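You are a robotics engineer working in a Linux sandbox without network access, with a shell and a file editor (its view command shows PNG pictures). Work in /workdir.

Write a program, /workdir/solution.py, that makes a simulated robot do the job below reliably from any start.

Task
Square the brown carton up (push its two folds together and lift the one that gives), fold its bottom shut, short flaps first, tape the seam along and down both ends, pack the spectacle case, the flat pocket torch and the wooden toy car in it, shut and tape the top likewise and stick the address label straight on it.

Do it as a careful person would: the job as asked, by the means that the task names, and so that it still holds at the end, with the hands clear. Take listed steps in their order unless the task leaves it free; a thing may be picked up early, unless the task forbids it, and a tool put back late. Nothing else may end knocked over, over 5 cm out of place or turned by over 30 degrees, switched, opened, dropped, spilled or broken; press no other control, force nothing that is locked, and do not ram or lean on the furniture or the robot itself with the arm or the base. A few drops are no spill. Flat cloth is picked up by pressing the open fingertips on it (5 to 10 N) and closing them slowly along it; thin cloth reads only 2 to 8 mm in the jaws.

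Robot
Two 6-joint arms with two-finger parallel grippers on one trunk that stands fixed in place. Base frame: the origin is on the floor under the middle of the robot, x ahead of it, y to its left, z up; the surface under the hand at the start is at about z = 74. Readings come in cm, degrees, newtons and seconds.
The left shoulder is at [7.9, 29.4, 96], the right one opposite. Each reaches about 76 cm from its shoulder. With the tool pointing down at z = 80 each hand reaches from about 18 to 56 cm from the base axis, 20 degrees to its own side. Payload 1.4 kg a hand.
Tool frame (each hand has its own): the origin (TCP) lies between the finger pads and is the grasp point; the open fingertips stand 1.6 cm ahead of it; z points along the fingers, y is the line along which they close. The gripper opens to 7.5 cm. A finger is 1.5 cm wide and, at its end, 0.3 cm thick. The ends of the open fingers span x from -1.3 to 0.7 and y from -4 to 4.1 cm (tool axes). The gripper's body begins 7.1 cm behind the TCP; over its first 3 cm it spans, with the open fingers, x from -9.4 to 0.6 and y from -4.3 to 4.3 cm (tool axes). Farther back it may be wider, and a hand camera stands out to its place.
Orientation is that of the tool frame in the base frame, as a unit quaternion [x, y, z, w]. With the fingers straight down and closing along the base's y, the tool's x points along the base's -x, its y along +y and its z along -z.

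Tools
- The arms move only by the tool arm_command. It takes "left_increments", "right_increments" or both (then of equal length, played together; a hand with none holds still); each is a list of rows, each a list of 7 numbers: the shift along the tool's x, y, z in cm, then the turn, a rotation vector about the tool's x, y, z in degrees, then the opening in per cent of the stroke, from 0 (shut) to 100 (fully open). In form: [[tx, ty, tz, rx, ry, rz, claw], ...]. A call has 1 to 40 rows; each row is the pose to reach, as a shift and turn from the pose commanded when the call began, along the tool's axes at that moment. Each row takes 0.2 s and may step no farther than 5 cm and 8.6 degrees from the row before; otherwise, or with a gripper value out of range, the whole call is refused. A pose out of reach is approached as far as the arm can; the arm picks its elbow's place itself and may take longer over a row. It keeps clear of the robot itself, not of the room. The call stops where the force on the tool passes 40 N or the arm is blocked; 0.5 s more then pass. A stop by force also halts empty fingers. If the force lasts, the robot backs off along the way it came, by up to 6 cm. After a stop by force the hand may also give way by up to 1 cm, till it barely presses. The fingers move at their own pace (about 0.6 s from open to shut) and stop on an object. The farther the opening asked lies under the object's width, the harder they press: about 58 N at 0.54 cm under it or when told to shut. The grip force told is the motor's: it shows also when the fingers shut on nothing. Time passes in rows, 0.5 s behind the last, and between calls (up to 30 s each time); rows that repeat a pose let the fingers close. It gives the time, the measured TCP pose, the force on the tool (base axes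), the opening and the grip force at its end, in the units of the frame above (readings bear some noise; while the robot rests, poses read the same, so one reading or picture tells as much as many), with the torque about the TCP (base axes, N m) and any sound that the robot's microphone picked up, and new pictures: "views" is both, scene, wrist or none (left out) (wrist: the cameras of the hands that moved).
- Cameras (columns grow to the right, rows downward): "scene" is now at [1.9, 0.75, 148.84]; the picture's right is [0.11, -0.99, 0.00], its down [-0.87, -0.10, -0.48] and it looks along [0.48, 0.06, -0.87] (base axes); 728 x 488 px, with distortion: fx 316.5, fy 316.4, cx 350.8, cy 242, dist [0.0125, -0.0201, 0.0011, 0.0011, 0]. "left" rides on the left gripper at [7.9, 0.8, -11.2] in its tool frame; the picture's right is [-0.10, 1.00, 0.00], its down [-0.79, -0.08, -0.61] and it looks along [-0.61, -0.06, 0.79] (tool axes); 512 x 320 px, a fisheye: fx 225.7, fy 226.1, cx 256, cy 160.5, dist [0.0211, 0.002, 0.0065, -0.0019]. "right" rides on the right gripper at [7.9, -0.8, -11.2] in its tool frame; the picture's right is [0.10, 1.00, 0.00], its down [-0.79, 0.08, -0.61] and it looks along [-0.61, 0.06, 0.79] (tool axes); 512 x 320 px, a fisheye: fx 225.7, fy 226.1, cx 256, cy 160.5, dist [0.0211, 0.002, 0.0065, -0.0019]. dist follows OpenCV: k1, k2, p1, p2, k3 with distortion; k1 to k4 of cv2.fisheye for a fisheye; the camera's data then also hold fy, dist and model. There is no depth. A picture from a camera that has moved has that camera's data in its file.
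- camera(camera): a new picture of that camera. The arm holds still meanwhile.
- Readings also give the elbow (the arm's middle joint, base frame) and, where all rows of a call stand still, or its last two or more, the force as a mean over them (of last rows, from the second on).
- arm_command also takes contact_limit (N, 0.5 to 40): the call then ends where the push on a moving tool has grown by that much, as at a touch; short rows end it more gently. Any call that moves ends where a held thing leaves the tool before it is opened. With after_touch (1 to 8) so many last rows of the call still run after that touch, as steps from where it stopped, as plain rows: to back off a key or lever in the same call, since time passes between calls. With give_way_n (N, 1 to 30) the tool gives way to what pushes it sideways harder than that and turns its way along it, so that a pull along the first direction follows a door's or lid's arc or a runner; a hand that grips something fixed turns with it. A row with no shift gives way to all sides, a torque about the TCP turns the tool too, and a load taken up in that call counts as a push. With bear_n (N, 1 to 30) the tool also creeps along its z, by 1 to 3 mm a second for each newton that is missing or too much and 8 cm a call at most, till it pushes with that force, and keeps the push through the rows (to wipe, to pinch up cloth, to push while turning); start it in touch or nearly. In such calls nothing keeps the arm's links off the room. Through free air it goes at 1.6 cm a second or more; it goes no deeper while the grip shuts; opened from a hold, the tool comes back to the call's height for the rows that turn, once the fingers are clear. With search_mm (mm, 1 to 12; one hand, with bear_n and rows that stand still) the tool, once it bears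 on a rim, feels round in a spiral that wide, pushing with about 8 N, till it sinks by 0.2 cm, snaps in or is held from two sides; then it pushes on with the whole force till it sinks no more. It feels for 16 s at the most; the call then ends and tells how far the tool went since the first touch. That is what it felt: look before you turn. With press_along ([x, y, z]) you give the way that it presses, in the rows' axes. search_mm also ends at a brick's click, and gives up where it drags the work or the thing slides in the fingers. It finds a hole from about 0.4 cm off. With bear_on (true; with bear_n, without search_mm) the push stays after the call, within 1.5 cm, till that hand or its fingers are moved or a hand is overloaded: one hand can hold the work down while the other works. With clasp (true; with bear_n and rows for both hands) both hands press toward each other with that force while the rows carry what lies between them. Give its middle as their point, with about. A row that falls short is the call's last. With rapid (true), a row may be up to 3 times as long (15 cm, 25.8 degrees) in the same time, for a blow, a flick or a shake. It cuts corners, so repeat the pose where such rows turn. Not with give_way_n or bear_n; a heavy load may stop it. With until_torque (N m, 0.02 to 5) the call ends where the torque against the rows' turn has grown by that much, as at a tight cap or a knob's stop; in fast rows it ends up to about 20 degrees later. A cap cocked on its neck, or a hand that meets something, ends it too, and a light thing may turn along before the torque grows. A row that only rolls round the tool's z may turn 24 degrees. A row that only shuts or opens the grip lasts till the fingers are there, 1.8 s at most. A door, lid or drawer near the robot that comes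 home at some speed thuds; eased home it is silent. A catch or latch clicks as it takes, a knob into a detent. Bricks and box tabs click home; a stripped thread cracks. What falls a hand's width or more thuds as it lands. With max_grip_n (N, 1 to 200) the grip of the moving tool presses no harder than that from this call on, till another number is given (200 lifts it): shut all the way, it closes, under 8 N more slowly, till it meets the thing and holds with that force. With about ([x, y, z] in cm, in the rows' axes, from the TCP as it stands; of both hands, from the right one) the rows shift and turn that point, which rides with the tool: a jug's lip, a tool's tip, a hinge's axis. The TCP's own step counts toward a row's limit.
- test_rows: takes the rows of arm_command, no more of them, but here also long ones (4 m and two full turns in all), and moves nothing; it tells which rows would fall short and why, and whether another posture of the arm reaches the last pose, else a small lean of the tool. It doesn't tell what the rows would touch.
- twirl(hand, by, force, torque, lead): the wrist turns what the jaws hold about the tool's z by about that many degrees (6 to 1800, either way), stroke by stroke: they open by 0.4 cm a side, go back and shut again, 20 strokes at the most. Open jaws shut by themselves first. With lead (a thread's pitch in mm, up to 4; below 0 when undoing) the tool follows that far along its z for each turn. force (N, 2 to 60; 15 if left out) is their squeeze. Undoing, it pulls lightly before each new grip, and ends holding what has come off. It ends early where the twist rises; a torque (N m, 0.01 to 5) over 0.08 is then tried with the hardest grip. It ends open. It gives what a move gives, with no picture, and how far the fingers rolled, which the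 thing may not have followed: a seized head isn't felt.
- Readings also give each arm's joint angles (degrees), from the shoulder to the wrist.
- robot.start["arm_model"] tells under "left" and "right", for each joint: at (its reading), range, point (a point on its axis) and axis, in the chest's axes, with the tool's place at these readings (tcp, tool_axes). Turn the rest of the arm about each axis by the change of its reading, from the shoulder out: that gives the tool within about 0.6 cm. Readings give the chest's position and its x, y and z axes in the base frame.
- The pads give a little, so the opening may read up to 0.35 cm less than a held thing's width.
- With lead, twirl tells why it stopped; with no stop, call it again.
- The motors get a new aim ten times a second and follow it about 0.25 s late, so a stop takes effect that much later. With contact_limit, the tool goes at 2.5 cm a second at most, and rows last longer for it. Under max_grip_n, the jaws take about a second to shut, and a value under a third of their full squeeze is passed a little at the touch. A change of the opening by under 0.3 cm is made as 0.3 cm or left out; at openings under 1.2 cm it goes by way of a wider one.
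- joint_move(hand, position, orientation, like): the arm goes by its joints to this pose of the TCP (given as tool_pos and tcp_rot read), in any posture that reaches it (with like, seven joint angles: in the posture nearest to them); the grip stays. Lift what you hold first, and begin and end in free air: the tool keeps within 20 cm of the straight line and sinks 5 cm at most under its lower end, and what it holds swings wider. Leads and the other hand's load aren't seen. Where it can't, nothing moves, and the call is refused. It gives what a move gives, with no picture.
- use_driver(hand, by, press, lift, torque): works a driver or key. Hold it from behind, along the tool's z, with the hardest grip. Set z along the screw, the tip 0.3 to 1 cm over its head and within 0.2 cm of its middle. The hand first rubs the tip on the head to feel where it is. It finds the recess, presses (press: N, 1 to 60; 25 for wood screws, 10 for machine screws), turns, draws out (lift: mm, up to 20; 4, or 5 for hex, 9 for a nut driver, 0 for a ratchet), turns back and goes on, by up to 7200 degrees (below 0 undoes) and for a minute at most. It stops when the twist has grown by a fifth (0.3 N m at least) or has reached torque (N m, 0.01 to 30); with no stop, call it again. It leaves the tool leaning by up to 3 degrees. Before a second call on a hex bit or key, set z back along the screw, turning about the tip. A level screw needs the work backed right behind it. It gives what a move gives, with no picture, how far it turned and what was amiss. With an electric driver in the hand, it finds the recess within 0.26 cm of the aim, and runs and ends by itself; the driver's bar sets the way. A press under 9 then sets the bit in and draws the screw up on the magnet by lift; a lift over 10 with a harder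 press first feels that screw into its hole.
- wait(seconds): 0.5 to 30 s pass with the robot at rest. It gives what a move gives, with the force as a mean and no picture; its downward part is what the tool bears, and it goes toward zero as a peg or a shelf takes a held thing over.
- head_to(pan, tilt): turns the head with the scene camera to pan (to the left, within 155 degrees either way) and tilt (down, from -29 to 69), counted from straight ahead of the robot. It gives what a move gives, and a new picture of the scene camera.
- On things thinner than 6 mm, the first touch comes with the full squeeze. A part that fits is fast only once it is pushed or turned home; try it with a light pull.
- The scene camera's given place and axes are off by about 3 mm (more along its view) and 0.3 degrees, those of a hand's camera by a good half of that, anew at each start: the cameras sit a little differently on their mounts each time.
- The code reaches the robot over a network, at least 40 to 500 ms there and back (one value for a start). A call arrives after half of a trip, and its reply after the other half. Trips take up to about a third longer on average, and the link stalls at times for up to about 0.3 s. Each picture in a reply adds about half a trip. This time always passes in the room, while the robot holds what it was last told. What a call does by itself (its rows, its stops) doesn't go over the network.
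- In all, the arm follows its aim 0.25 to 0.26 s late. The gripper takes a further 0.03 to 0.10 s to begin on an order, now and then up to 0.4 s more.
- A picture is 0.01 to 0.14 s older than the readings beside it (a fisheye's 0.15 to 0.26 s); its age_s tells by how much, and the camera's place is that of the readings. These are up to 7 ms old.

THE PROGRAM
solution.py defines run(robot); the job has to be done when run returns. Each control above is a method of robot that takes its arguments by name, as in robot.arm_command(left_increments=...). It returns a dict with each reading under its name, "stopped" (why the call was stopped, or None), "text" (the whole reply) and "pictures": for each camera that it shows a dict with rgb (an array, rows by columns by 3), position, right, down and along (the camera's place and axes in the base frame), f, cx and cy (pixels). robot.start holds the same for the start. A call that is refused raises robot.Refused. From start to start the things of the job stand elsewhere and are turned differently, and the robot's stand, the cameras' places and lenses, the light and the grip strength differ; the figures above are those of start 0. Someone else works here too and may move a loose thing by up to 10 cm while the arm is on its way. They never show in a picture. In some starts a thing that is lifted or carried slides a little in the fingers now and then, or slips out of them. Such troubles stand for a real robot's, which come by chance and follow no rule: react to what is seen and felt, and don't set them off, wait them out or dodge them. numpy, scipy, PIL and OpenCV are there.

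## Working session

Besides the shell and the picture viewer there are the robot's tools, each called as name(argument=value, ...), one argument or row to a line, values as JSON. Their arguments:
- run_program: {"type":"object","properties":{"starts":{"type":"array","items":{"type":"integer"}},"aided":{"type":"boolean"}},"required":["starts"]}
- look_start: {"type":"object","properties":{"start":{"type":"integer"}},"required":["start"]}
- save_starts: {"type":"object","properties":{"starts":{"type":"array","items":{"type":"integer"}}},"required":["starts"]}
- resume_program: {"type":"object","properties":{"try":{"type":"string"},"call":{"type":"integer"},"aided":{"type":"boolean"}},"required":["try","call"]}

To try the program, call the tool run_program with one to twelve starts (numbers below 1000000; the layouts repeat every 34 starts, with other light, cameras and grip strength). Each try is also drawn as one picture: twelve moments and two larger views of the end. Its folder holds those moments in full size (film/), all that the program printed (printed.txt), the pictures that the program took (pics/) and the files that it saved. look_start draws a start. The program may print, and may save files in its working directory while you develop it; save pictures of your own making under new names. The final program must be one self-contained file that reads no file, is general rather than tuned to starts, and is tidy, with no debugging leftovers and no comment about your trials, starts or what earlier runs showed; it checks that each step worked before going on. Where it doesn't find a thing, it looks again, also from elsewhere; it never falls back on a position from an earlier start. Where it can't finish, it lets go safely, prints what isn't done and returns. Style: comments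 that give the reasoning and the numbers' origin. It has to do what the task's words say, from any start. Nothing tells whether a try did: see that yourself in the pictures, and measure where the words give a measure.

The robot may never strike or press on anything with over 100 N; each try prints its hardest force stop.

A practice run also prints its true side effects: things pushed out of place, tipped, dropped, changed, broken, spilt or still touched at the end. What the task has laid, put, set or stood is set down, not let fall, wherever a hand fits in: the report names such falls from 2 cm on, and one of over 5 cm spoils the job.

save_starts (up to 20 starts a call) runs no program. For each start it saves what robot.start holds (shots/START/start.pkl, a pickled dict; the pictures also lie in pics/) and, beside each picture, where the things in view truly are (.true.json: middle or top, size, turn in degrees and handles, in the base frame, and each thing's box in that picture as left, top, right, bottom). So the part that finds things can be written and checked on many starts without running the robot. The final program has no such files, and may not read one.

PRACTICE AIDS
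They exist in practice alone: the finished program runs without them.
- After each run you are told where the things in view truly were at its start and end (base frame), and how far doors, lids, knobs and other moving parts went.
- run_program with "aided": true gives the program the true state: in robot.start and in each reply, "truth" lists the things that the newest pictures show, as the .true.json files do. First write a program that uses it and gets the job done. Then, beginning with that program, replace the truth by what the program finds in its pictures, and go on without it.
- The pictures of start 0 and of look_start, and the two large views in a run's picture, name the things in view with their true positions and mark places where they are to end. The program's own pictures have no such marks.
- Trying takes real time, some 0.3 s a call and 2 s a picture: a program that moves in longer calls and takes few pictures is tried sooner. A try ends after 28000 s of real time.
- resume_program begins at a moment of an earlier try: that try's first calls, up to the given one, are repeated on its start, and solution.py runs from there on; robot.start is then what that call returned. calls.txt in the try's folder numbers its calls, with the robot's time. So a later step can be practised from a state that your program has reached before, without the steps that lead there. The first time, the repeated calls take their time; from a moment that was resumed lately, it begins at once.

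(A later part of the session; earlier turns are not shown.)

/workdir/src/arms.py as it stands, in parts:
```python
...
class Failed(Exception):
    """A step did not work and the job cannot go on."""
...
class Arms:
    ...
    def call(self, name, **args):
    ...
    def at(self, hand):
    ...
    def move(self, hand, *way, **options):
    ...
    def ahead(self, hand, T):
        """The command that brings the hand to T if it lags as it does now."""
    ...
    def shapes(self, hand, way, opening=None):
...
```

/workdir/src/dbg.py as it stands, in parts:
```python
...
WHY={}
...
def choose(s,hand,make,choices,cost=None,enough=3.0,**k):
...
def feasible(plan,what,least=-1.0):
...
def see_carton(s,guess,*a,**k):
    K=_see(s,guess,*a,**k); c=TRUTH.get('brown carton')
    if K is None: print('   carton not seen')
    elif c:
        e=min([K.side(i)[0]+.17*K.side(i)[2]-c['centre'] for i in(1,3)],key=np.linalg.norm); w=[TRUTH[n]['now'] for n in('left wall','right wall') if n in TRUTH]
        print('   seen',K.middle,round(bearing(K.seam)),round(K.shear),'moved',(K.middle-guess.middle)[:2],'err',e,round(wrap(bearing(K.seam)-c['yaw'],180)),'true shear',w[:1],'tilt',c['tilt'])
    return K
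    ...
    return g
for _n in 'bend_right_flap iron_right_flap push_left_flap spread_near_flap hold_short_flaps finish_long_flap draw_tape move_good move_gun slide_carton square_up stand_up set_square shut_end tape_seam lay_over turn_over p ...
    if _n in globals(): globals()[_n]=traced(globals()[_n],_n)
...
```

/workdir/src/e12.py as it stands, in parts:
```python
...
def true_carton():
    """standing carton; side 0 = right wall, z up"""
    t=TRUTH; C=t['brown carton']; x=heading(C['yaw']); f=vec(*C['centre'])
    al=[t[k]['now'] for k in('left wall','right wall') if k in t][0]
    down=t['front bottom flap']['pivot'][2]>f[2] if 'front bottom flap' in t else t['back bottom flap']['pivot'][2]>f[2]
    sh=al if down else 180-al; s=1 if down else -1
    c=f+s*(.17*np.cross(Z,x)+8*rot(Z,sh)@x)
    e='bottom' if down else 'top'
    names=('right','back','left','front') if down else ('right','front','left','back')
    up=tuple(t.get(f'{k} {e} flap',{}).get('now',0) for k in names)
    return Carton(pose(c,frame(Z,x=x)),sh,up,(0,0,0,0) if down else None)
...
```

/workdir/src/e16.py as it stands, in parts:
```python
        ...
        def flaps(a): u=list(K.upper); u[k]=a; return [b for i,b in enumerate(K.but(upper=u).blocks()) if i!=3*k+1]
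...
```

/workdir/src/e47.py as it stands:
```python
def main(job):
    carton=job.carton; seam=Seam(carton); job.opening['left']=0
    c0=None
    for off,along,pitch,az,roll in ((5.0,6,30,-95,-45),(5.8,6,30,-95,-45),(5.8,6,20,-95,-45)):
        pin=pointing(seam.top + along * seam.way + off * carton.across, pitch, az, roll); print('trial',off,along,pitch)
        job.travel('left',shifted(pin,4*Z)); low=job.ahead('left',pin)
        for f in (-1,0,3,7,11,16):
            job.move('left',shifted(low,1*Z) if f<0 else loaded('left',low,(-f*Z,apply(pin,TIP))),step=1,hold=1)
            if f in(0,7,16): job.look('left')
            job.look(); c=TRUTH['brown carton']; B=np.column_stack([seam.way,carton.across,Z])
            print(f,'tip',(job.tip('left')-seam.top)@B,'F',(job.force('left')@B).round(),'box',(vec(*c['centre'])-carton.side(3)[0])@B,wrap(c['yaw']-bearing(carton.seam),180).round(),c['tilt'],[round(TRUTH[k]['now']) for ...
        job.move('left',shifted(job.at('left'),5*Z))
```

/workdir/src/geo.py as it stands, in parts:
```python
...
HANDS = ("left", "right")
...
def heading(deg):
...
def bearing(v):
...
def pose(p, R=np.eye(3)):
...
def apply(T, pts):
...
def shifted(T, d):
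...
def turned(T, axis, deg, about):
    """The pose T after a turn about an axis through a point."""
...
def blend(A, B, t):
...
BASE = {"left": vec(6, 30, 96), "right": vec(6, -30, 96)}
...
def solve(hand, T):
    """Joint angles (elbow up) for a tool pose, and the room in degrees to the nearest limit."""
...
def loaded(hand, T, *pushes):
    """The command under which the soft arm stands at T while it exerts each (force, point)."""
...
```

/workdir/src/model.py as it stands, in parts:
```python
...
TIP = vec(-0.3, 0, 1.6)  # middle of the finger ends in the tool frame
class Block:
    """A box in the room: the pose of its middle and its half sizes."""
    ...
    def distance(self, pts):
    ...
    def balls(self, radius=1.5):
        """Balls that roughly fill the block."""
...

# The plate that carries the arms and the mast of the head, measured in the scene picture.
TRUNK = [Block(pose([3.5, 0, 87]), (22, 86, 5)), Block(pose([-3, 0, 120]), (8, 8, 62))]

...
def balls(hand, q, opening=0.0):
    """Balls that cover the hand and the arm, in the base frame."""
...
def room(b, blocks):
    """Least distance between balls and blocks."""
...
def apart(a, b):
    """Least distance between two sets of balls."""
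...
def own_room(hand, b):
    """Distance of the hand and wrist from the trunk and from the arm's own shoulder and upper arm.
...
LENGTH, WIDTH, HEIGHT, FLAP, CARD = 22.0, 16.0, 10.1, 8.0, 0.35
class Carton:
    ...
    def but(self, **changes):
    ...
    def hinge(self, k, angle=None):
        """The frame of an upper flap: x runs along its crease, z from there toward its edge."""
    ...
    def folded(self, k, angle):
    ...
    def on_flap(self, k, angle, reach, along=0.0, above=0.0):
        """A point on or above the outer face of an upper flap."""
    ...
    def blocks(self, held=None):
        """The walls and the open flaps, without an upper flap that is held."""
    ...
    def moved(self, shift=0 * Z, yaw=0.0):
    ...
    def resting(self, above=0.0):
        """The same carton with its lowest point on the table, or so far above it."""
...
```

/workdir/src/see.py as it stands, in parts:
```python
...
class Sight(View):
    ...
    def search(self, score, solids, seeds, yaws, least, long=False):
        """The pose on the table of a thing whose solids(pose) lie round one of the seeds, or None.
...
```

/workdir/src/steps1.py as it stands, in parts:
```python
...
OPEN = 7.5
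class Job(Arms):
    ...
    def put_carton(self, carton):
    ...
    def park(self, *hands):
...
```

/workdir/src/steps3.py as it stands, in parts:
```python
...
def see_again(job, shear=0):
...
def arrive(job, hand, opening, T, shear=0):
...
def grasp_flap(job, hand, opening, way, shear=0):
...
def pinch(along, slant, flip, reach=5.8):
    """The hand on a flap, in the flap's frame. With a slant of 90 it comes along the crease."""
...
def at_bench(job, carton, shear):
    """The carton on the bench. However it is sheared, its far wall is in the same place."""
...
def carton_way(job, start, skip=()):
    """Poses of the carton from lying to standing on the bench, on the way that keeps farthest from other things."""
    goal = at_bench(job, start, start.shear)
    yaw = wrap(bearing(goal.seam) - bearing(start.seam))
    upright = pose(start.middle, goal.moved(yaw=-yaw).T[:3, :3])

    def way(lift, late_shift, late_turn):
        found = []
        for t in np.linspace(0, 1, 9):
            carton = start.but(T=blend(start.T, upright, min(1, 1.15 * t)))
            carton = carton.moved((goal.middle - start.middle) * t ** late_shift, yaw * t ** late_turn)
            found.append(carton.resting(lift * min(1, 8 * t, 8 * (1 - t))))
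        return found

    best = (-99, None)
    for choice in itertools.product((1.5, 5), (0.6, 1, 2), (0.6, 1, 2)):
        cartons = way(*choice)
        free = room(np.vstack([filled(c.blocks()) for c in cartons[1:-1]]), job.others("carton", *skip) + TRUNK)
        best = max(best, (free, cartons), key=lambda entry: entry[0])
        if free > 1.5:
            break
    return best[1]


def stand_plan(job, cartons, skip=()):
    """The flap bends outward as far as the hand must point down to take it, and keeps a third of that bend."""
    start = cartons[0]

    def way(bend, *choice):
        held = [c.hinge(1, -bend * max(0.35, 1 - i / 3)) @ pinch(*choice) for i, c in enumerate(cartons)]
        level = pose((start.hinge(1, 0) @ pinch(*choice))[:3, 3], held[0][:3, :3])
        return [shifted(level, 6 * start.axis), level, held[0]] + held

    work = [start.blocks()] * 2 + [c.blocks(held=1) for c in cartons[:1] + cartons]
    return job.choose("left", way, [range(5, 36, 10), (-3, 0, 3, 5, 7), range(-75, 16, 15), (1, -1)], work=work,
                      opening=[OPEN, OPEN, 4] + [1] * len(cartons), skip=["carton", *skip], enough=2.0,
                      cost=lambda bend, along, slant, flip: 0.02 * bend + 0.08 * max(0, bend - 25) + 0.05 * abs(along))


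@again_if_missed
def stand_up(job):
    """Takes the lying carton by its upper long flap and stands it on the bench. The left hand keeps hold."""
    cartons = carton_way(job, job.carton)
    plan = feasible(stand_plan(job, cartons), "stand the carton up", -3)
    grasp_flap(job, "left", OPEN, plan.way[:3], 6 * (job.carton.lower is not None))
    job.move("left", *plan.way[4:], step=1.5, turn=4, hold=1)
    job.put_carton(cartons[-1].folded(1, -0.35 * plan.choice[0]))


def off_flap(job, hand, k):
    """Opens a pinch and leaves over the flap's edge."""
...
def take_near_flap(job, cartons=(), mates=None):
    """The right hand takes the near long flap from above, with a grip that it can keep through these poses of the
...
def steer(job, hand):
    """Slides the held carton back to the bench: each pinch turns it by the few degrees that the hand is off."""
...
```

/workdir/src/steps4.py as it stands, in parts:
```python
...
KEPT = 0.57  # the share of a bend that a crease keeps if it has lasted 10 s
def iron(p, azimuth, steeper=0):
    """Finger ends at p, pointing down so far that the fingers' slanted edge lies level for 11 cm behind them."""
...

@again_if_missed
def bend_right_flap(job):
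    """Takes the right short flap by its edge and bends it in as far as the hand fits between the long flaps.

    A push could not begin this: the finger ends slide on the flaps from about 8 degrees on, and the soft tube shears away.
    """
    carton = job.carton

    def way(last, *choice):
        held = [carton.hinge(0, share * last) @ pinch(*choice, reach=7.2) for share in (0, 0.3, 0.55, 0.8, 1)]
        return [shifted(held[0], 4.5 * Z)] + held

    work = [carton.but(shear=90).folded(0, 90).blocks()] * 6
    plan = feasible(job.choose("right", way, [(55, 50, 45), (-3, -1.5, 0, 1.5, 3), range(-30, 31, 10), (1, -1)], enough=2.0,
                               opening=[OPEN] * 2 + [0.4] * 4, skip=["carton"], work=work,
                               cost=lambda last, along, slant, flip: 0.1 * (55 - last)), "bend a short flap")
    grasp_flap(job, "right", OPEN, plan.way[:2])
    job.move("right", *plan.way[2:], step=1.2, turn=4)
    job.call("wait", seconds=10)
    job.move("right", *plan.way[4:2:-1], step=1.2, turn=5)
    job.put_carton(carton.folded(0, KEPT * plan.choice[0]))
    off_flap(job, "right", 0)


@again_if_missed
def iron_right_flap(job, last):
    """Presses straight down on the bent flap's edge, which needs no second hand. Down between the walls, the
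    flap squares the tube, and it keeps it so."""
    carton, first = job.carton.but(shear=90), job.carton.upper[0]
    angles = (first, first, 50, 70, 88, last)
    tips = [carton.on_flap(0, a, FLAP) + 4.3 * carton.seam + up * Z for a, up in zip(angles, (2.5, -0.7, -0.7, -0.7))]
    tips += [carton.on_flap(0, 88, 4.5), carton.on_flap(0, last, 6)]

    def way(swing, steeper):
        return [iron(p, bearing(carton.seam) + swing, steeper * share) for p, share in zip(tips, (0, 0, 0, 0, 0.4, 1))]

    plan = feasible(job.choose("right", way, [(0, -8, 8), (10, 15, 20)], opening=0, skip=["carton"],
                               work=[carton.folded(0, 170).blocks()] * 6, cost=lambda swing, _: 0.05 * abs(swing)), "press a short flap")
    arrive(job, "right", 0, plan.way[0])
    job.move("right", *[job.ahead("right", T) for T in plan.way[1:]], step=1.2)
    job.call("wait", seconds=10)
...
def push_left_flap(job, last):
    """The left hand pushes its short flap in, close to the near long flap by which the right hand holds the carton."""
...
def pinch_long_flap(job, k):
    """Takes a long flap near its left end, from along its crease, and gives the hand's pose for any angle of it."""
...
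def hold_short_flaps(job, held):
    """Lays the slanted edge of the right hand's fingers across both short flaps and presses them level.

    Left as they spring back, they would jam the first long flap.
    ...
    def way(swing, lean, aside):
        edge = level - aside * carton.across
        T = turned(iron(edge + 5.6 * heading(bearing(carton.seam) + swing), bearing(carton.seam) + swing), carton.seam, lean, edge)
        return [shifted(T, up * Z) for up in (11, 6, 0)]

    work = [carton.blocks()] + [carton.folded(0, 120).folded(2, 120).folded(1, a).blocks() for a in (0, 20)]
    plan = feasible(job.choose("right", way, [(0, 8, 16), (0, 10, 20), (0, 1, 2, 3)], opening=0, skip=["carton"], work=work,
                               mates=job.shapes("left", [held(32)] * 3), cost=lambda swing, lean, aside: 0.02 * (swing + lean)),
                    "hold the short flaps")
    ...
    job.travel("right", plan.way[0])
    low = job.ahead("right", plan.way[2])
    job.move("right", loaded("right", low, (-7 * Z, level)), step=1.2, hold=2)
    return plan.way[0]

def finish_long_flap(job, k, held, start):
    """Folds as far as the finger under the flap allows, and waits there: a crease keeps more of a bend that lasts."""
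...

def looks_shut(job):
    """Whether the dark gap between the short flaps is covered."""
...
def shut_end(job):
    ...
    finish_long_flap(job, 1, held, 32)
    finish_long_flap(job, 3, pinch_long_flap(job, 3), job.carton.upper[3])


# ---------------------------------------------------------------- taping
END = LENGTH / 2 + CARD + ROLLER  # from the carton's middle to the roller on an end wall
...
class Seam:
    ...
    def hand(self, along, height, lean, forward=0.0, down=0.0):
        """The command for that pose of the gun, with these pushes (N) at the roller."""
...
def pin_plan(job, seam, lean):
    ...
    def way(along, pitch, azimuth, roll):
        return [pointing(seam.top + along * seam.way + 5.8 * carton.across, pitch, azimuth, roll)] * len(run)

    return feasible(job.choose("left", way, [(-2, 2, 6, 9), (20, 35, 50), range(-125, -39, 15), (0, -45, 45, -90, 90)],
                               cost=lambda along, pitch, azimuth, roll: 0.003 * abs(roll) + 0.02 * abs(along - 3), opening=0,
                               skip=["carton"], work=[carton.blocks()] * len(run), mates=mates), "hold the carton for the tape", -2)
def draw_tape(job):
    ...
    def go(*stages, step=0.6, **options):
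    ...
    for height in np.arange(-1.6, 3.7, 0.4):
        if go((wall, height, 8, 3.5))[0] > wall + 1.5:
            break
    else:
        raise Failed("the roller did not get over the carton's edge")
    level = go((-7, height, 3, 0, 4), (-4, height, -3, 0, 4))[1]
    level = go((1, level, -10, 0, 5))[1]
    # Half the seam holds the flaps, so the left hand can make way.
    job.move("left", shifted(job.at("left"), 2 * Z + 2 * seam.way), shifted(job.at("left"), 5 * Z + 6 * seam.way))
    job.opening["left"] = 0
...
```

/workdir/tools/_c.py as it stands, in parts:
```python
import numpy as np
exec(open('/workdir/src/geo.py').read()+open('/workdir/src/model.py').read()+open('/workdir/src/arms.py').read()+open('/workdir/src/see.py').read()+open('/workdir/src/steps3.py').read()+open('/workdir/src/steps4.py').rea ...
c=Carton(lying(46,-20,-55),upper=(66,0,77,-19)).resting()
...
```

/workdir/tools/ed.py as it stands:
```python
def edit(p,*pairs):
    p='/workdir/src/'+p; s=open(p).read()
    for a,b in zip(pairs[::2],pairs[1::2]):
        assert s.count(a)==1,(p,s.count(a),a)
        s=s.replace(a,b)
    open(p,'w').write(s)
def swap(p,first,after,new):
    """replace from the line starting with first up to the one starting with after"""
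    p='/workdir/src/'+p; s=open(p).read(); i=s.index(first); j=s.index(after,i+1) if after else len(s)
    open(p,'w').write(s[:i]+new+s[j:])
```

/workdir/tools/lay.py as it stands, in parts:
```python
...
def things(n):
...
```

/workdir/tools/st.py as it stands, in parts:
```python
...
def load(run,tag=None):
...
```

```bash
cd /workdir && grep -v "^ *$" runs/072_start22/printed.txt | grep -v "out of reach" | cut -c1-160 | head -16; grep "out of reach" runs/072_start22/printed.txt | head -2 | cut -c1-200;  ./py tools/lg.py 072_start8 75 95 | cut -c1-130; ./py tools/pic.py 072_start8 76 83 91 95 -c 4 -s 1.0
```

```text
== survey #3 t8 cpu1
== moved flat pocket torch #15 t57 cpu12
   seen [ 35.2 -36.9  74.9] -87 4 moved [ 0.1 -2.3] err [-0.5 -0.5 -0. ] 0 true shear [2.0] tilt 0
   seen [ 38.6 -33.7  74.8] -121 3 moved [ 0.2 -4.3] err [-0.3 -0.6 -0. ] 0 true shear [2.8] tilt 0
   seen [ 39.6 -32.3  74.9] -122 -4 moved [0.6 0.8] err [-0.7 -0.7  1.1] 1 true shear [2.8] tilt 0
  plan -0.1 reach the carton's folds ((28, 50, 0, 3), (28, 0, 0, 3)) l label@7=1.0 r own@3=2.8
   seen [ 41.2 -32.5  76.7] -121 17 moved [ 0.9 -0.9] err [-0.3 -0.6 -0. ] 0 true shear [17.4] tilt 0
== slide_carton #168 t394 cpu59
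   seen [ 40.7 -33.7  76.8] -118 18 moved [ 2.4 -4.3] err [-0.2 -0.7 -0. ] 0 true shear [18.0] tilt 0
== square_up #170 t396 cpu59
  plan -1.8 stand the carton up (5, 7, -75, -1) l work6/ball23@3=-1.3
FAILED Failed('the left arm does not get through') ['stand_up:1672', 'grasp_flap:1605', 'arrive:1599', 'travel:638']
#19 t81 l [ 32.3 -13.2  79.2] e [0.1 0.2 2.4] 1 F [-1.  2.  2.] w 0.0  left hand out of reach, approached as far as the arm can: row 3 (row 3: the arm would meet the robot's body; short by 0.8 cm and 
#19 t81 r [ 36.5 -57.6  79.3] e [-0.  -0.1  2. ] 1 F [-1. -0. -1.] w 0.0  left hand out of reach, approached as far as the arm can: row 3 (row 3: the arm would meet the robot's body; short by 0.8 cm a
75 t155 r tip [  9.6 -54.5 102.3] lag [ 0.2 -0.1 -0.1] az -81 p 80 y [1.  0.1 0. ] F [ 0. -2.  1.] w 0.0 
76 t160 l tip [ 35.7 -20.3  86.5] lag [-0.1  0.   0. ] az -63 p 7 y [ 0.3 -0.   1. ] F [-1.  2.  2.] w 7.5 
78 t163 l tip [ 41.9 -20.6  87.8] lag [-0.1  0.  -0.1] az -63 p 7 y [ 0.3 -0.   1. ] F [ 0. -2. -1.] w 7.5 
79 t166 l tip [ 41.9 -20.6  87.8] lag [-0.2 -0.  -0.1] az -63 p 7 y [ 0.3 -0.   1. ] F [ 0. -0.  0.] w 3.36 
80 t167 l tip [ 41.9 -20.6  87.8] lag [-0.1  0.  -0.1] az -63 p 8 y [ 0.3 -0.   1. ] F [ 1. -1. -1.] w 7.5 
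81 t169 l tip [ 35.6 -20.3  86.1] lag [-0.1  0.1 -0.3] az -64 p 8 y [ 0.3 -0.   1. ] F [ 1. -1. -2.] w 7.5 
83 t171 l tip [ 35.8 -19.4  84.6] lag [-0.1  0.   0.1] az -63 p 12 y [ 0.4 -0.   0.9] F [ 0. -1. -1.] w 7.5 
85 t174 l tip [ 42.5 -19.5  86.7] lag [-0.1  0.1 -0. ] az -63 p 12 y [ 0.4 -0.   0.9] F [ 0. -1. -1.] w 7.5 
86 t176 l tip [ 42.5 -19.6  86.7] lag [-0.1  0.  -0. ] az -63 p 13 y [ 0.4 -0.   0.9] F [-1.  1.  1.] w 3.42 
87 t178 l tip [ 42.6 -19.5  86.7] lag [-0.1  0.1 -0. ] az -63 p 13 y [ 0.4 -0.   0.9] F [-1. -1. -0.] w 7.5 
88 t180 l tip [ 35.8 -19.5  84.3] lag [-0.1 -0.  -0.2] az -63 p 13 y [ 0.4 -0.   0.9] F [ 1. -1. -2.] w 7.5 
90 t182 l tip [ 35.6 -21.5  84.5] lag [-0.1  0.   0.4] az -64 p 12 y [ 0.4 -0.   0.9] F [-0.  2.  1.] w 7.5 
92 t185 l tip [ 42.3 -21.6  85.9] lag [-0.1  0.  -0.2] az -63 p 13 y [ 0.4 -0.   0.9] F [-0. -1. -1.] w 7.5 
93 t187 l tip [ 42.4 -21.7  86.6] lag [-0.  -0.1  0.5] az -64 p 11 y [ 0.4 -0.   0.9] F [ 0. -1. -1.] w 0.27 
94 t194 l tip [ 54.3 -17.   99.1] lag [ 0.6 -0.6  1.9] az -61 p 26 y [ 0.8  0.5 -0.1] F [ 2. -0.  6.] w 0.27 stand_up
```

View /tmp/m.png

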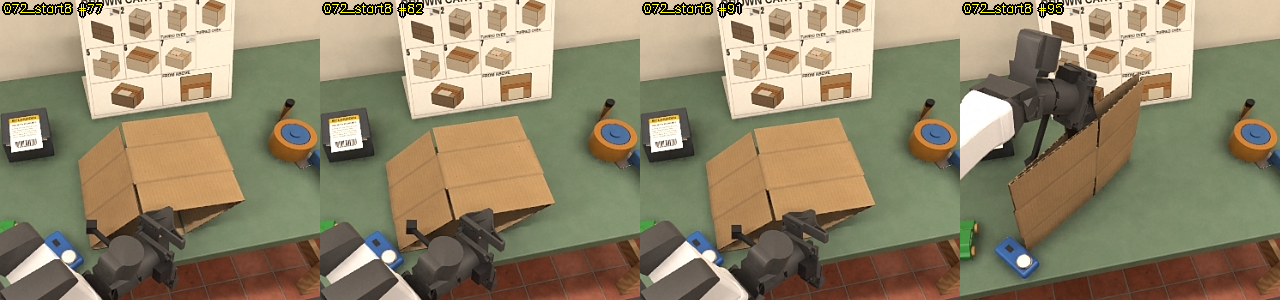

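```bash
cd /workdir && cat > /tmp/a.py <<'E'
exec(open('/workdir/tools/st.py').read())
import re
rows=[]
for d in sorted(glob.glob('/workdir/runs/0[4-7]*')):
    try: L=pickle.load(open(d+'/log.pkl','rb'))
    except Exception: continue
    seen=set()
    for i,l in enumerate(L):
        if 'left_tool_pos' not in l: continue
        for h in HANDS:
            T=pose(l[h+'_tool_pos'],Rot.from_quat(l[h+'_tcp_rot']).as_matrix()); key=(h,*T[:3,3].round(-0).astype(int)//2)
            m=re.search(h+" hand out of reach[^\n]*robot's body",l['text'])
            if (key,bool(m)) in seen: continue
            seen.add((key,bool(m)))
            q=solve(h,T)[0]; b=balls(h,q,0)
            own = np.vstack([b[-2:], [[*BASE[h], 6.0]]])
            parts=[room(b[:-6],TRUNK[:1]),room(b[:-6],TRUNK[1:]),room(b[-5:-2],TRUNK[:1]),room(b[-5:-2],TRUNK[1:]),apart(b[:-6],own)]
            k=TRUNK[0].distance(b[:,:3])-b[:,3]
            rows.append((bool(m),own_room(h,b),os.path.basename(d),i,h[0],np.round(parts,1),q.round(),k.argmin()-len(b),b[k.argmin(),:3]))
for r in [r for r in rows if r[0]]: print('BAD',round(r[1],1),*r[2:])
for r in sorted([r for r in rows if not r[0]],key=lambda r:r[1])[:14]: print('ok',round(r[1],1),*r[2:])
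E
./py /tmp/a.py; sed -n '/^def chain/,/^def solve/p' src/geo.py | head -40; grep -n "^BASE\|^Q_LO\|^Q_HI" src/geo.py
```

```text
BAD -0.4 066_start3 33 l [ 1.6 15.7  1.6 10.9 18.9] [-69.  63.   2. -60.  12.  80.] -3 [19.2 -5.  93.3]
BAD 2.6 072_start22 19 l [ 2.6 15.3  9.  11.  16.5] [-65.  39.  23. -16.  34. -67.] -9 [ 18.  -12.8  81. ]
BAD 3.6 072_start22 40 l [ 3.6 15.4  7.7 10.5 17.4] [-67.  45.  15. -13.  35. -68.] -9 [ 18.  -15.8  79.6]
BAD 4.4 072_start22 65 l [ 4.4 16.1  6.8 10.8 18.2] [-68.  50.   8. -12.  36. -68.] -7 [21.4 -7.2 95.1]
BAD 3.3 072_start22 165 r [ 3.3 41.4  9.3 39.4 11.7] [-63.  31.  51.  -4.  50. -23.] -9 [ 14.2 -44.6  79. ]
ok -0.3 072_start22 173 l [ 3.5 18.   1.7 13.4 18. ] [-64.  72.  10. -86. -39.  89.] -4 [19.9  1.4 92.5]
ok -0.3 072_start22 174 l [ 3.6 18.   1.7 13.4 17.9] [-64.  72.  11. -85. -39.  88.] -4 [19.9  1.6 92.5]
ok 0.4 072_start22 172 l [ 5.  19.4  2.4 13.9 19.2] [-64.  74.  -1. -77. -39.  84.] -4 [20.8 -0.4 92.4]
ok 0.5 041_start14 0 l [ 0.5 24.1 15.  20.8  2. ] [-30.  15.  51.  36.  24.  -3.] -9 [15.1 26.4 92.3]
ok 0.5 066_start14 0 l [ 0.5 24.1 15.  20.8  2. ] [-30.  15.  51.  36.  24.  -3.] -9 [15.1 26.4 92.3]
ok 0.5 069_start14 0 l [ 0.5 24.1 15.  20.8  2. ] [-30.  15.  51.  36.  24.  -3.] -9 [15.1 26.4 92.3]
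ok 0.9 072_start9 40 l [ 0.9 11.3  6.4  9.7 14.3] [-69.  37.  40. -60.  -6.  60.] -15 [ 16.8 -12.8  89.7]
ok 1.2 070_start7 325 l [ 1.2 14.4  4.2 11.6 15.4] [-64.  46.  32. -69.  -6.  68.] -7 [19.9  1.4 91.4]
ok 1.3 072_start22 46 l [ 1.3 15.4 10.6 10.6 17.1] [-66.  38.  18.  -9.  34. -67.] -9 [ 18.  -14.6  83.2]
ok 1.3 062_start3 1 l [ 1.3  9.4  8.3  8.6 13.5] [-71.  31.  43. -52.  33.  30.] -11 [17.1 -3.2 94.1]
ok 1.4 059_start3 39 l [ 1.4  9.9  8.2  8.7 14. ] [-71.  32.  41. -50.  32.  30.] -11 [17.6 -3.7 93.9]
ok 1.5 072_start22 77 r [ 1.5 42.4 15.7 37.5 12.5] [-50.  23.  36.  25.  18. -14.] -9 [ 17.4 -45.6  88.1]
ok 1.5 072_start22 79 r [ 1.5 42.7 13.9 40.  13.8] [-52.  31.  36.  21.  19. -14.] -9 [ 17.1 -45.9  85.2]
ok 1.6 072_start22 16 l [ 1.6 15.4 10.5 10.9 16.7] [-65.  37.  22. -11.  34. -67.] -9 [ 18.1 -12.9  82.8]
def chain(hand, q):
    """Tool pose and the places of shoulder, elbow, wrist pitch and wrist yaw joints."""
    R = rot(Z, q[0])
    pts = [BASE[hand] + R @ vec(2, 0, 0)]
    for a, link in zip(q[1:4], (UPPER, FORE, WRIST)):
        R = R @ rot(Y, a)
        pts.append(pts[-1] + R @ link)
    R = R @ rot(Z, q[4]) @ rot(X, q[5])
    return pose(pts[-1] + R @ TOOL, R @ TOOL_AXES), np.array(pts)


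def solve(hand, T):
118:BASE = {"left": vec(6, 30, 96), "right": vec(6, -30, 96)}
121:Q_LO, Q_HI = vec(-148, -88, -88, -88, -88, -118), vec(148, 118, 85, 88, 88, 118)
```

```bash
cd /workdir
cat > /tmp/e.py <<'E'
exec(open('/workdir/tools/ed.py').read())
edit('model.py','''# The plate that carries the arms and the mast of the head, measured in the scene picture.
TRUNK = [Block(pose([3.5, 0, 87]), (22, 86, 5)), Block(pose([-3, 0, 120]), (8, 8, 62))]''',
'''# The plate that carries the arms and the mast of the head, measured in the scene picture, and the stand under them,
# with the room that the robot keeps round it.
TRUNK = [Block(pose([3.5, 0, 87]), (22, 86, 5)), Block(pose([-3, 0, 120]), (8, 8, 62)), Block(pose([5, 0, 60]), (25, 86, 40))]''')
swap('steps4.py','@again_if_missed\ndef bend_right_flap','@again_if_missed\ndef pinch_long_flap','''@again_if_missed
def bend_short_flap(job, k):
    """Takes a short flap by its edge and bends it in as far as the hand fits between the long flaps.

    A push could not begin this: the finger ends slide on the flaps from about 8 degrees on, and the soft tube shears away.
    """
    carton = job.carton

    def way(last, *choice):
        held = [carton.hinge(k, share * last) @ pinch(*choice, reach=7.2) for share in (0, 0.3, 0.55, 0.8, 1)]
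        return [shifted(held[0], 4.5 * Z)] + held

    plan = feasible(job.choose("right", way, [(55, 50, 45), (-3, -1.5, 0, 1.5, 3), range(-50, 51, 10), (1, -1)], enough=2.0,
                               opening=[OPEN] * 2 + [0.4] * 4, skip=["carton"], work=[carton.but(shear=90).blocks(held=k)] * 6,
                               cost=lambda last, along, slant, flip: 0.1 * (55 - last) + 0.004 * abs(slant)), "bend a short flap")
    grasp_flap(job, "right", OPEN, plan.way[:2])
    job.move("right", *plan.way[2:], step=1.2, turn=4)
    job.call("wait", seconds=10)
    job.move("right", *plan.way[4:2:-1], step=1.2, turn=5)
    job.put_carton(carton.folded(k, KEPT * plan.choice[0]))
    off_flap(job, "right", k)


@again_if_missed
def iron_short_flap(job, k, last):
    """Presses straight down on the bent flap's edge, which needs no second hand. Down between the walls, the
    flap squares the tube. The finger ends point to the right flap's crease, so that one can be pressed past level."""
    carton, first = job.carton.but(shear=90), job.carton.upper[k]
    # The flap's angle, how far the finger ends are past its edge and over it, and the force.
    stages = [(first, 3.8, 2.5, 0), (first, 3.8, -0.4, 0), (50, 3.5, -0.4, 3), (70, 2.8, -0.4, 5), (88, 2.2 + k, -0.4, 6)]
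    tips = [carton.on_flap(k, angle, FLAP) + past * carton.seam + up * Z for angle, past, up, _ in stages]
    tips.append(carton.on_flap(k, last, 6.2) if k == 0 else tips[-1])

    def way(swing, steeper):
        return [iron(p, bearing(carton.seam) + swing, steeper * share) for p, share in zip(tips, (0, 0, 0, 0, 0.3, 1))]

    plan = feasible(job.choose("right", way, [(0, -8, 8), (5, 10) if k else (12, 18)], opening=0, skip=["carton"],
                               work=[carton.blocks(held=k)] * 6, cost=lambda swing, _: 0.05 * abs(swing)), "press a short flap")
    arrive(job, "right", 0, plan.way[0])
    job.move("right", *[loaded("right", job.ahead("right", T), (-stage[3] * Z, apply(T, TIP)))
                        for T, stage in zip(plan.way[1:], stages[1:] + stages[-1:])], step=1.2)
    job.call("wait", seconds=10)
    job.move("right", *plan.way[4::-1], step=1.5)
    job.put_carton(carton.folded(k, KEPT * last))


''')
edit('steps4.py','''        T = turned(iron(edge + 5.6 * heading(bearing(carton.seam) + swing), bearing(carton.seam) + swing), carton.seam, lean, edge)
        return [shifted(T, up * Z) for up in (11, 6, 0)]

    work = [carton.blocks()] + [carton.folded(0, 120).folded(2, 120).folded(1, a).blocks() for a in (0, 20)]''',
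'''        forward = heading(bearing(carton.seam) + swing)
        T = turned(iron(edge + 5.6 * forward, bearing(forward)), carton.seam, lean, edge)
        # The left flap stands higher, and the heel of the fingers must not come down in front of its edge.
        return [shifted(T, up * Z - back * forward) for up, back in ((11, 2), (5.5, 2), (3.7, 0), (0, 0))]

    work = [carton.blocks()] + [carton.folded(0, 120).folded(2, 120).folded(1, a).blocks() for a in (0, 0, 20)]''',
'mates=job.shapes("left", [held(32)] * 3)','mates=job.shapes("left", [held(32)] * 4)',
'''    low = job.ahead("right", plan.way[2])
    job.move("right", loaded("right", low, (-7 * Z, level)), step=1.2, hold=2)
''','''    *down, low = [job.ahead("right", T) for T in plan.way[1:]]
    job.move("right", *down, loaded("right", low, (-7 * Z, level)), step=1.2, hold=2)
''',
'def looks_shut(job):','''@again_if_missed
def iron_long_flaps(job):
    """Presses both long flaps level for a while, so that they stay far enough in for the finger ends of one hand.

    Open and turned by 30 degrees to the seam, the slanted edges of the fingers reach 6 cm to either side of it.
    """
    carton = job.carton
    level = carton.middle + (HEIGHT / 2 + CARD) * Z

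    def way(swing, along):
        forward = heading(bearing(carton.seam) + swing)
        return [iron(level + along * carton.seam + 5.3 * forward + up * Z, bearing(forward)) for up in (9.5, 7, 3.5, 0.1)]

    plan = feasible(job.choose("right", way, [(-35, -28, -22, 22, 28, 35), (-3, 0, 3)], opening=OPEN, skip=["carton"], enough=2.0,
                               cost=lambda swing, along: 0.05 * abs(abs(swing) - 30) + 0.05 * abs(along)), "press the long flaps")
    arrive(job, "right", OPEN, plan.way[0])
    job.move("right", *[loaded("right", job.ahead("right", T), (-force * Z, T[:3, 3] + (level - plan.way[-1][:3, 3])))
                        for T, force in zip(plan.way[1:], (0, 6, 16))], step=1.2)
    job.call("wait", seconds=12)
    job.move("right", *plan.way[::-1], step=1.5)
    job.put_carton(carton.folded(1, 48).folded(3, 48))
    see_again(job)


def looks_shut(job):''',
'''    bend_right_flap(job)
    see_again(job, 8)
    # The goods leave room for the flaps to go 16 degrees past level.
    last = 106 if job.carton.lower is None else 120
    iron_right_flap(job, last)
    see_again(job)
    take_near_flap(job, [at_bench(job, job.carton, 90)])
    steer(job, "right")
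    push_left_flap(job, last)
''','''    # The goods leave room for a flap to go 16 degrees past level.
    for k, last in ((0, 106 if job.carton.lower is None else 115), (2, 88)):
        bend_short_flap(job, k)
        see_again(job, 8)
        iron_short_flap(job, k, last)
        see_again(job)
    take_near_flap(job, [at_bench(job, job.carton, 90)])
    steer(job, "right")
''',
'''    finish_long_flap(job, 3, pinch_long_flap(job, 3), job.carton.upper[3])
''','''    finish_long_flap(job, 3, pinch_long_flap(job, 3), job.carton.upper[3])
    job.park("left")
    iron_long_flaps(job)
''',
'''        if go((wall, height, 8, 3.5))[0] > wall + 1.5:
            break
    else:
        raise Failed("the roller did not get over the carton's edge")
    level = go((-7, height, 3, 0, 4), (-4, height, -3, 0, 4))[1]
''','''        if go((wall, height, 8, 3.5))[0] > wall + 1.5:
            break
    else:
        raise Failed("the roller did not get over the carton's edge")
    # The strip ends if the roller goes on for more than about 3 cm round the edge without pressing.
    level = go((wall + 1.8, height, 8, 0, 5), hold=2)[1]
    level = go((wall + 4, level, 6, 0, 5), (-4, level, -3, 0, 5))[1]
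''',
'[(-2, 2, 6, 9), (20, 35, 50), range(-125, -39, 15), (0, -45, 45, -90, 90)]','[(-2, 2, 4, 6, 9), (20, 27, 35), range(-125, -39, 15), (0, -45, 45, -90, 90)]',
'0.003 * abs(roll) + 0.02 * abs(along - 3), opening=0,','0.003 * abs(roll) + 0.02 * abs(along - 3) + 0.04 * (35 - pitch), opening=0,',
'+ 5.8 * carton.across','+ 5.5 * carton.across')
edit('steps3.py','''        for t in np.linspace(0, 1, 9):
            carton = start.but(T=blend(start.T, upright, min(1, 1.15 * t)))
            carton = carton.moved((goal.middle - start.middle) * t ** late_shift, yaw * t ** late_turn)
            found.append(carton.resting(lift * min(1, 8 * t, 8 * (1 - t))))
        return found
''','''        for t in np.linspace(0, 1, 8):
            carton = start.but(T=blend(start.T, upright, min(1, 1.15 * t)))
            carton = carton.moved((goal.middle - start.middle) * t ** late_shift, yaw * t ** late_turn)
            found.append(carton.resting(lift * min(1, 5 * t)))
        return found + [goal]
''','itertools.product((1.5, 5), (0.6, 1, 2), (0.6, 1, 2))','itertools.product((3, 5.5), (0.6, 1, 2), (0.6, 1, 2))',
'''on the way that keeps farthest from other things."""''','''on the way that keeps farthest from other things.

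    It is lifted by more than the pinch may be off, since a drag on the table would shear it flat.
    """''',
'''    job.put_carton(cartons[-1].folded(1, -0.35 * plan.choice[0]))
''','''    # If the pinch is nearer to the flap's edge than meant, the hand now bears on the carton.
    job.move("left", shifted(job.aim["left"], max(0, (job.at("left") - job.aim["left"])[2, 3]) * Z))
    job.put_carton(cartons[-1].folded(1, -0.35 * plan.choice[0]))
''')
edit('dbg.py',"'bend_right_flap iron_right_flap push_left_flap spread_near_flap","'bend_short_flap iron_short_flap iron_long_flaps spread_near_flap")
E
./py /tmp/e.py && ./build e40 && cat > /tmp/a.py <<'E'
exec(open('/workdir/tools/st.py').read())
for run,i in (('072_start8',76),('072_start3','square_up'),('072_start17','square_up'),('072_start0','square_up'),('072_start9','square_up')):
    job=load(run,i); cartons=carton_way(job,job.carton); start=cartons[0]; print(run,start.middle,round(bearing(start.seam)),round(start.shear))
    def way(bend, *choice):
        held = [c.hinge(1, -bend * max(0.35, 1 - i / 3)) @ pinch(*choice) for i, c in enumerate(cartons)]
        level = pose((start.hinge(1, 0) @ pinch(*choice))[:3, 3], held[0][:3, :3])
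        return [shifted(level, 6 * start.axis), level, held[0]] + held
    work = [start.blocks()] * 2 + [c.blocks(held=1) for c in cartons[:1] + cartons]
    p=stand_plan(job,cartons); print('  plan',round(p.score,1),p.choice,WHY[id(p.way)][1])
    for along in (-3,0,3,5,7):
        p=job.choose("left", way, [range(5, 36, 10), (along,), range(-75, 16, 15), (1, -1)], work=work,opening=[OPEN, OPEN, 4] + [1] * len(cartons), skip=["carton"], enough=4.0)
        print('    ',round(p.score,1),p.choice,WHY.get(id(p.way),'--')[1])
E
./py /tmp/a.py
```

```text
072_start8 [ 52.1 -19.2  80.4] -92 49
  plan 1.3 (15, 5, -60, -1) l own@0=1.9
     -4.5 (35, -3, -75, -1) l work6/ball40@6=-4.5
     -1.6 (5, 0, -60, -1) l reach@9=-1.6
     0.7 (15, 3, -60, -1) l reach@9=0.7
     1.9 (25, 5, -60, -1) l reach@8=1.9
     0.0 (35, 7, -60, -1) l work6/ball23@8=0.0
072_start3 [ 50.4 -19.9  80.2] -100 47
  plan 1.2 (25, 5, -60, -1) l reach@8=2.2
     -4.5 (35, -3, -75, -1) l work6/ball40@8=-4.5
     -1.3 (5, 0, -60, -1) l reach@9=-1.3
     0.9 (15, 3, -60, -1) l reach@9=0.9
     2.2 (25, 5, -60, -1) l reach@8=2.2
     0.1 (5, 7, -60, -1) l work6/ball23@3=0.1
072_start17 [ 51.4 -14.9  80.4] -102 49
  plan 1.2 (25, 5, -60, -1) l reach@9=2.3
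     -4.5 (35, -3, -75, -1) l work6/ball40@7=-4.5
     -1.2 (5, 0, -60, -1) l reach@9=-1.2
     1.0 (15, 3, -60, -1) l reach@9=1.0
     2.3 (25, 5, -60, -1) l reach@9=2.3
     0.0 (35, 7, -60, -1) l work6/ball23@10=0.0
072_start0 [ 42.6 -18.5  80.1] -122 45
  plan 1.2 (25, 5, -60, -1) l reach@9=2.4
     -4.5 (35, -3, -75, -1) l work6/ball40@6=-4.5
     -1.4 (15, 0, -60, -1) l reach@9=-1.4
     0.7 (25, 3, -60, -1) l reach@9=0.7
     2.4 (25, 5, -60, -1) l reach@9=2.4
     0.0 (35, 7, -60, -1) l work6/ball23@7=0.0
072_start9 [ 43.7 -20.1  79.9] -100 44
  plan -0.9 (35, 5, -60, -1) l own@0=0.8
     -4.5 (35, -3, -75, -1) l work6/ball40@5=-4.5
     -1.7 (25, 0, -60, -1) l work7/ball40@1=-1.7
     0.4 (35, 3, -60, -1) l own@0=0.4
     0.8 (35, 5, -60, -1) l own@0=0.8
     0.0 (35, 7, -60, -1) l work6/ball23@9=0.0
```

```bash
cd /workdir && cat > /tmp/a.py <<'E'
exec(open('/workdir/tools/st.py').read())
L=pickle.load(open('/workdir/runs/072_start8/log.pkl','rb'))
for i in (77,78,79,80,81,85,86,92,93):
    t={x['name'].replace('brown carton ',''):x for x in L[i].get('truth') or []}
    print(i,{k:(v['centre'],v.get('now')) for k,v in t.items() if k in('brown carton','left bottom flap','back bottom flap','left wall')},t.get('brown carton',{}).get('tilt'),L[i].get('left_finger_force'),L[i].get('left_grip_width'))
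job=load('072_start8',78); job.now=L[79]; q=solve('left',job.at('left'))[0]
for w in (7.5,3.4,1):
    b=balls('left',q,w)
    print(w,[(n,round(float((k.distance(b[:,:3])-b[:,3]).min()),1),int((k.distance(b[:,:3])-b[:,3]).argmin())) for n,k in enumerate(job.carton.blocks()) if n in(3,4,6,7)])
print(L[79]['text'][-400:])
E
./py /tmp/a.py
```

```text
77 {'brown carton': ([52.3, -14.3, 74.2], None), 'back bottom flap': ([42.7, -25.1, 86.0], 0.1), 'left bottom flap': ([43.7, -8.4, 80.2], 0.0), 'left wall': ([52.5, -8.8, 80.2], 45.8)} 0 None None
78 {'brown carton': ([52.3, -14.3, 74.2], None), 'back bottom flap': ([42.7, -25.1, 86.0], 0.1), 'left bottom flap': ([43.7, -8.4, 80.2], 0.0), 'left wall': ([52.5, -8.8, 80.2], 45.8)} 0 0.1 7.5
79 {'brown carton': ([52.4, -11.5, 75.9], None), 'back bottom flap': ([43.0, -25.3, 84.1], 0.1), 'left bottom flap': ([43.7, -7.4, 81.7], 2.2), 'left wall': ([52.4, -7.5, 81.8], 38.2)} 9 51.2 3.36
80 {'brown carton': ([52.3, -11.2, 74.2], None), 'back bottom flap': ([43.0, -23.5, 84.7], 0.1), 'left bottom flap': ([43.7, -6.2, 79.5], 1.5), 'left wall': ([52.4, -6.3, 79.6], 39.2)} 0 0.1 7.5
81 {'brown carton': ([52.3, -11.2, 74.2], None), 'back bottom flap': ([43.0, -23.5, 84.7], 0.1), 'left bottom flap': ([43.7, -6.2, 79.5], 1.5), 'left wall': ([52.4, -6.3, 79.6], 39.2)} 0 0.1 7.5
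85 {'brown carton': ([52.3, -11.2, 74.2], None), 'back bottom flap': ([43.0, -23.5, 84.7], 0.1), 'left bottom flap': ([43.7, -6.2, 79.5], 1.5), 'left wall': ([52.4, -6.3, 79.6], 39.2)} 0 0.1 7.5
86 {'brown carton': ([52.4, -11.2, 74.2], None), 'back bottom flap': ([43.0, -23.3, 84.8], -0.3), 'left bottom flap': ([43.8, -6.1, 79.7], -0.0), 'left wall': ([52.5, -6.3, 79.7], 39.6)} 0 50.8 3.42
92 {'brown carton': ([54.3, -11.3, 74.2], None), 'back bottom flap': ([44.3, -23.6, 84.0], 0.2), 'left bottom flap': ([45.8, -6.1, 79.2], 0.1), 'left wall': ([54.5, -6.7, 79.2], 36.1)} 0 0.0 7.5
93 {'brown carton': ([53.8, -9.3, 76.5], None), 'back bottom flap': ([44.3, -23.9, 83.4], -15.2), 'left bottom flap': ([46.2, -5.1, 80.6], 0.1), 'left wall': ([54.7, -6.1, 78.9], 14.2)} 11 51.2 0.27
7.5 [(3, 5.8, 14), (4, 1.3, 18), (6, 6.0, 40), (7, 1.9, 28)]
3.4 [(3, 4.9, 14), (4, -0.7, 19), (6, 6.0, 40), (7, 0.9, 23)]
1 [(3, 4.6, 14), (4, -0.0, 23), (6, 6.0, 40), (7, 1.1, 23)]
orce: [-0.08, -0.66, 0.15]
right_wrist_torque: [0.0, -0.03, 0.01]
right_grip_width: 0.0
right_finger_force: 38.0
right_joint angles: [-81.8, -4.9, 0.0, 95.1, 79.7, 89.9, -0.1]
right_elbow: [6.0, -29.7, 122.28]
left joints allow a turn about the tool's z of: [40.0, -190.0]
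chest position: [0.01, 0.0, 96.0]
chest axes: [[1.0, 0.0, 0.0], [0.0, 1.0, 0.0], [0.0, 0.0, 1.0]]
head pan, tilt: [-12.0, 58.0]
```

```bash
cd /workdir
cat > /tmp/e.py <<'E'
exec(open('/workdir/tools/ed.py').read())
edit('steps3.py','''        for t in np.linspace(0, 1, 8):''','''        for t in np.linspace(0, 1, 9):''',
'''carton.resting(lift * min(1, 5 * t)))
        return found + [goal]''','''carton.resting(lift * min(1, 5 * t, 4 * (1 - t))))
        return found''',
'''things.

    It is lifted by more than the pinch may be off, since a drag on the table would shear it flat.
    """''','''things."""''',
'''    """The flap bends outward as far as the hand must point down to take it, and keeps a third of that bend."""
    start = cartons[0]

    def way(bend, *choice):
        held = [c.hinge(1, -bend * max(0.35, 1 - i / 3)) @ pinch(*choice) for i, c in enumerate(cartons)]
        level = pose((start.hinge(1, 0) @ pinch(*choice))[:3, 3], held[0][:3, :3])
        return [shifted(level, 6 * start.axis), level, held[0]] + held

    work = [start.blocks()] * 2 + [c.blocks(held=1) for c in cartons[:1] + cartons]
    return job.choose("left", way, [range(5, 36, 10), (-3, 0, 3, 5, 7), range(-75, 16, 15), (1, -1)], work=work,
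                      opening=[OPEN, OPEN, 4] + [1] * len(cartons), skip=["carton", *skip], enough=2.0,
                      cost=lambda bend, along, slant, flip: 0.02 * bend + 0.08 * max(0, bend - 25) + 0.05 * abs(along))''',
'''    """The flap bends outward as far as the hand must point down to take it, and keeps a third of that bend.

    The lower finger keeps a centimetre more from the short flap beside it: rising under that, it would shear the tube flat.
    """
    start = cartons[0]

    def way(bend, along, slant):
        grip = pinch(along, slant, -1, 6.2)
        held = [c.hinge(1, -bend * max(0.35, 1 - i / 3)) @ grip for i, c in enumerate(cartons)]
        level = pose((start.hinge(1, 0) @ grip)[:3, 3], held[0][:3, :3])
        return [shifted(level, 6 * start.axis), level, held[0]] + held

    beside = [Block(start.hinge(2) @ pose(FLAP / 2 * Z), (WIDTH, CARD + 2, FLAP + 2))]
    work = [start.blocks() + beside] * 2 + [start.blocks(held=1) + beside] * 2 + [c.blocks(held=1) for c in cartons[1:]]
    return job.choose("left", way, [range(5, 36, 10), range(1, 8), range(-70, -29, 5)], work=work,
                      opening=[OPEN, OPEN, 4] + [1] * len(cartons), skip=["carton", *skip], enough=2.0,
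                      cost=lambda bend, along, slant: 0.02 * bend + 0.08 * max(0, bend - 25) + 0.03 * along)''')
E
./py /tmp/e.py && ./build e40 && cat > /tmp/a.py <<'E'
exec(open('/workdir/tools/st.py').read())
for run,i in (('072_start8',76),('072_start3','square_up'),('072_start17','square_up'),('072_start0','square_up'),('072_start9','square_up')):
    job=load(run,i); cartons=carton_way(job,job.carton); start=cartons[0]; t=time.time()
    p=stand_plan(job,cartons); print(run,start.middle,round(bearing(start.seam)),round(start.shear),'  plan',round(p.score,1),p.choice,WHY[id(p.way)][1],round(time.time()-t,1))
E
./py /tmp/a.py; grep -n "stand_plan\|stand_up" src/steps5.py; LIM=0.3 timeout 550 ./py tools/dry.py 2>&1 | cut -c1-230 | tail -70
```

```text
072_start8 [ 52.1 -19.2  80.4] -92 49   plan 1.1 (15, 3, -65) l work12/ball40@1=1.5 0.2
072_start3 [ 50.4 -19.9  80.2] -100 47   plan 1.2 (25, 5, -60) l reach@9=1.9 0.2
072_start17 [ 51.4 -14.9  80.4] -102 49   plan 1.4 (25, 5, -60) l work12/ball29@1=2.1 0.2
072_start0 [ 42.6 -18.5  80.1] -122 45   plan 1.3 (25, 5, -60) l work12/ball29@1=2.0 0.2
072_start9 [ 43.7 -20.1  79.9] -100 44   plan -0.9 (35, 7, -60) l own@0=0.8 0.4
46:        for plan in (lambda: stand_plan(job, cartons, loose), lambda: clasp_plan(job, shift, loose)):
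97:    stand_up(job)
press the long flaps r q3@0 => 0:-1.3 1:-1.3 2:-1.3 3:-1.3 4:-1.3 5:-1.3 6:-1.3 7:-1.3 (+26)
FAILED Failed('found no way to press the long flaps') shut_end:1951', 'iron_long_flaps:1885'] => 0 1 2 3 4 5 6 7 (+20)
reach the carton's folds l label@7 r own@5 => 2:-0.4 22:-0.5 
reach the carton's folds l label@7 r tape gun@1 => 4:-0.3 
reach the carton's folds l own@2 r own@5 => 6:-1.3 
move the flat pocket torch  => 8:0.0 
hold the short flaps r q5@2 => 8:0.2 14:0.2 18:0.2 
stand the carton up l own@0 => 9:-0.3 22:-0.5 25:-0.3 31:-0.5 33:-0.3 
take a long flap l own@0 => 9:-0.1 12:-0.1 22:-0.1 25:-0.1 31:0.1 33:-0.1 
reach the carton's folds l label@5 r own@5 => 12:-0.6 
stand the carton up l q3@0 => 12:-0.9 
hold the short flaps r mate@1 => 12:0.1 12:0.1 31:-0.7 
take a long flap l own@4 => 12:0.2 
reach the carton's folds l wooden toy car@7 r own@5 => 23:0.2 
move the tape gun r reach@0 => 23:0.2 
reach the carton's folds l label@7 r reach@0 => 25:-1.6 
margin right arrive => 31:-1.3 
margin right iron_long_flaps => 31:-1.3 
margin left draw_tape => 31:-2.3 31:-1.3 31:-2.4 
margin left park => 31:-1.4 
reach the carton's folds l own@0 r q3@0 => 33:-0.3 
```

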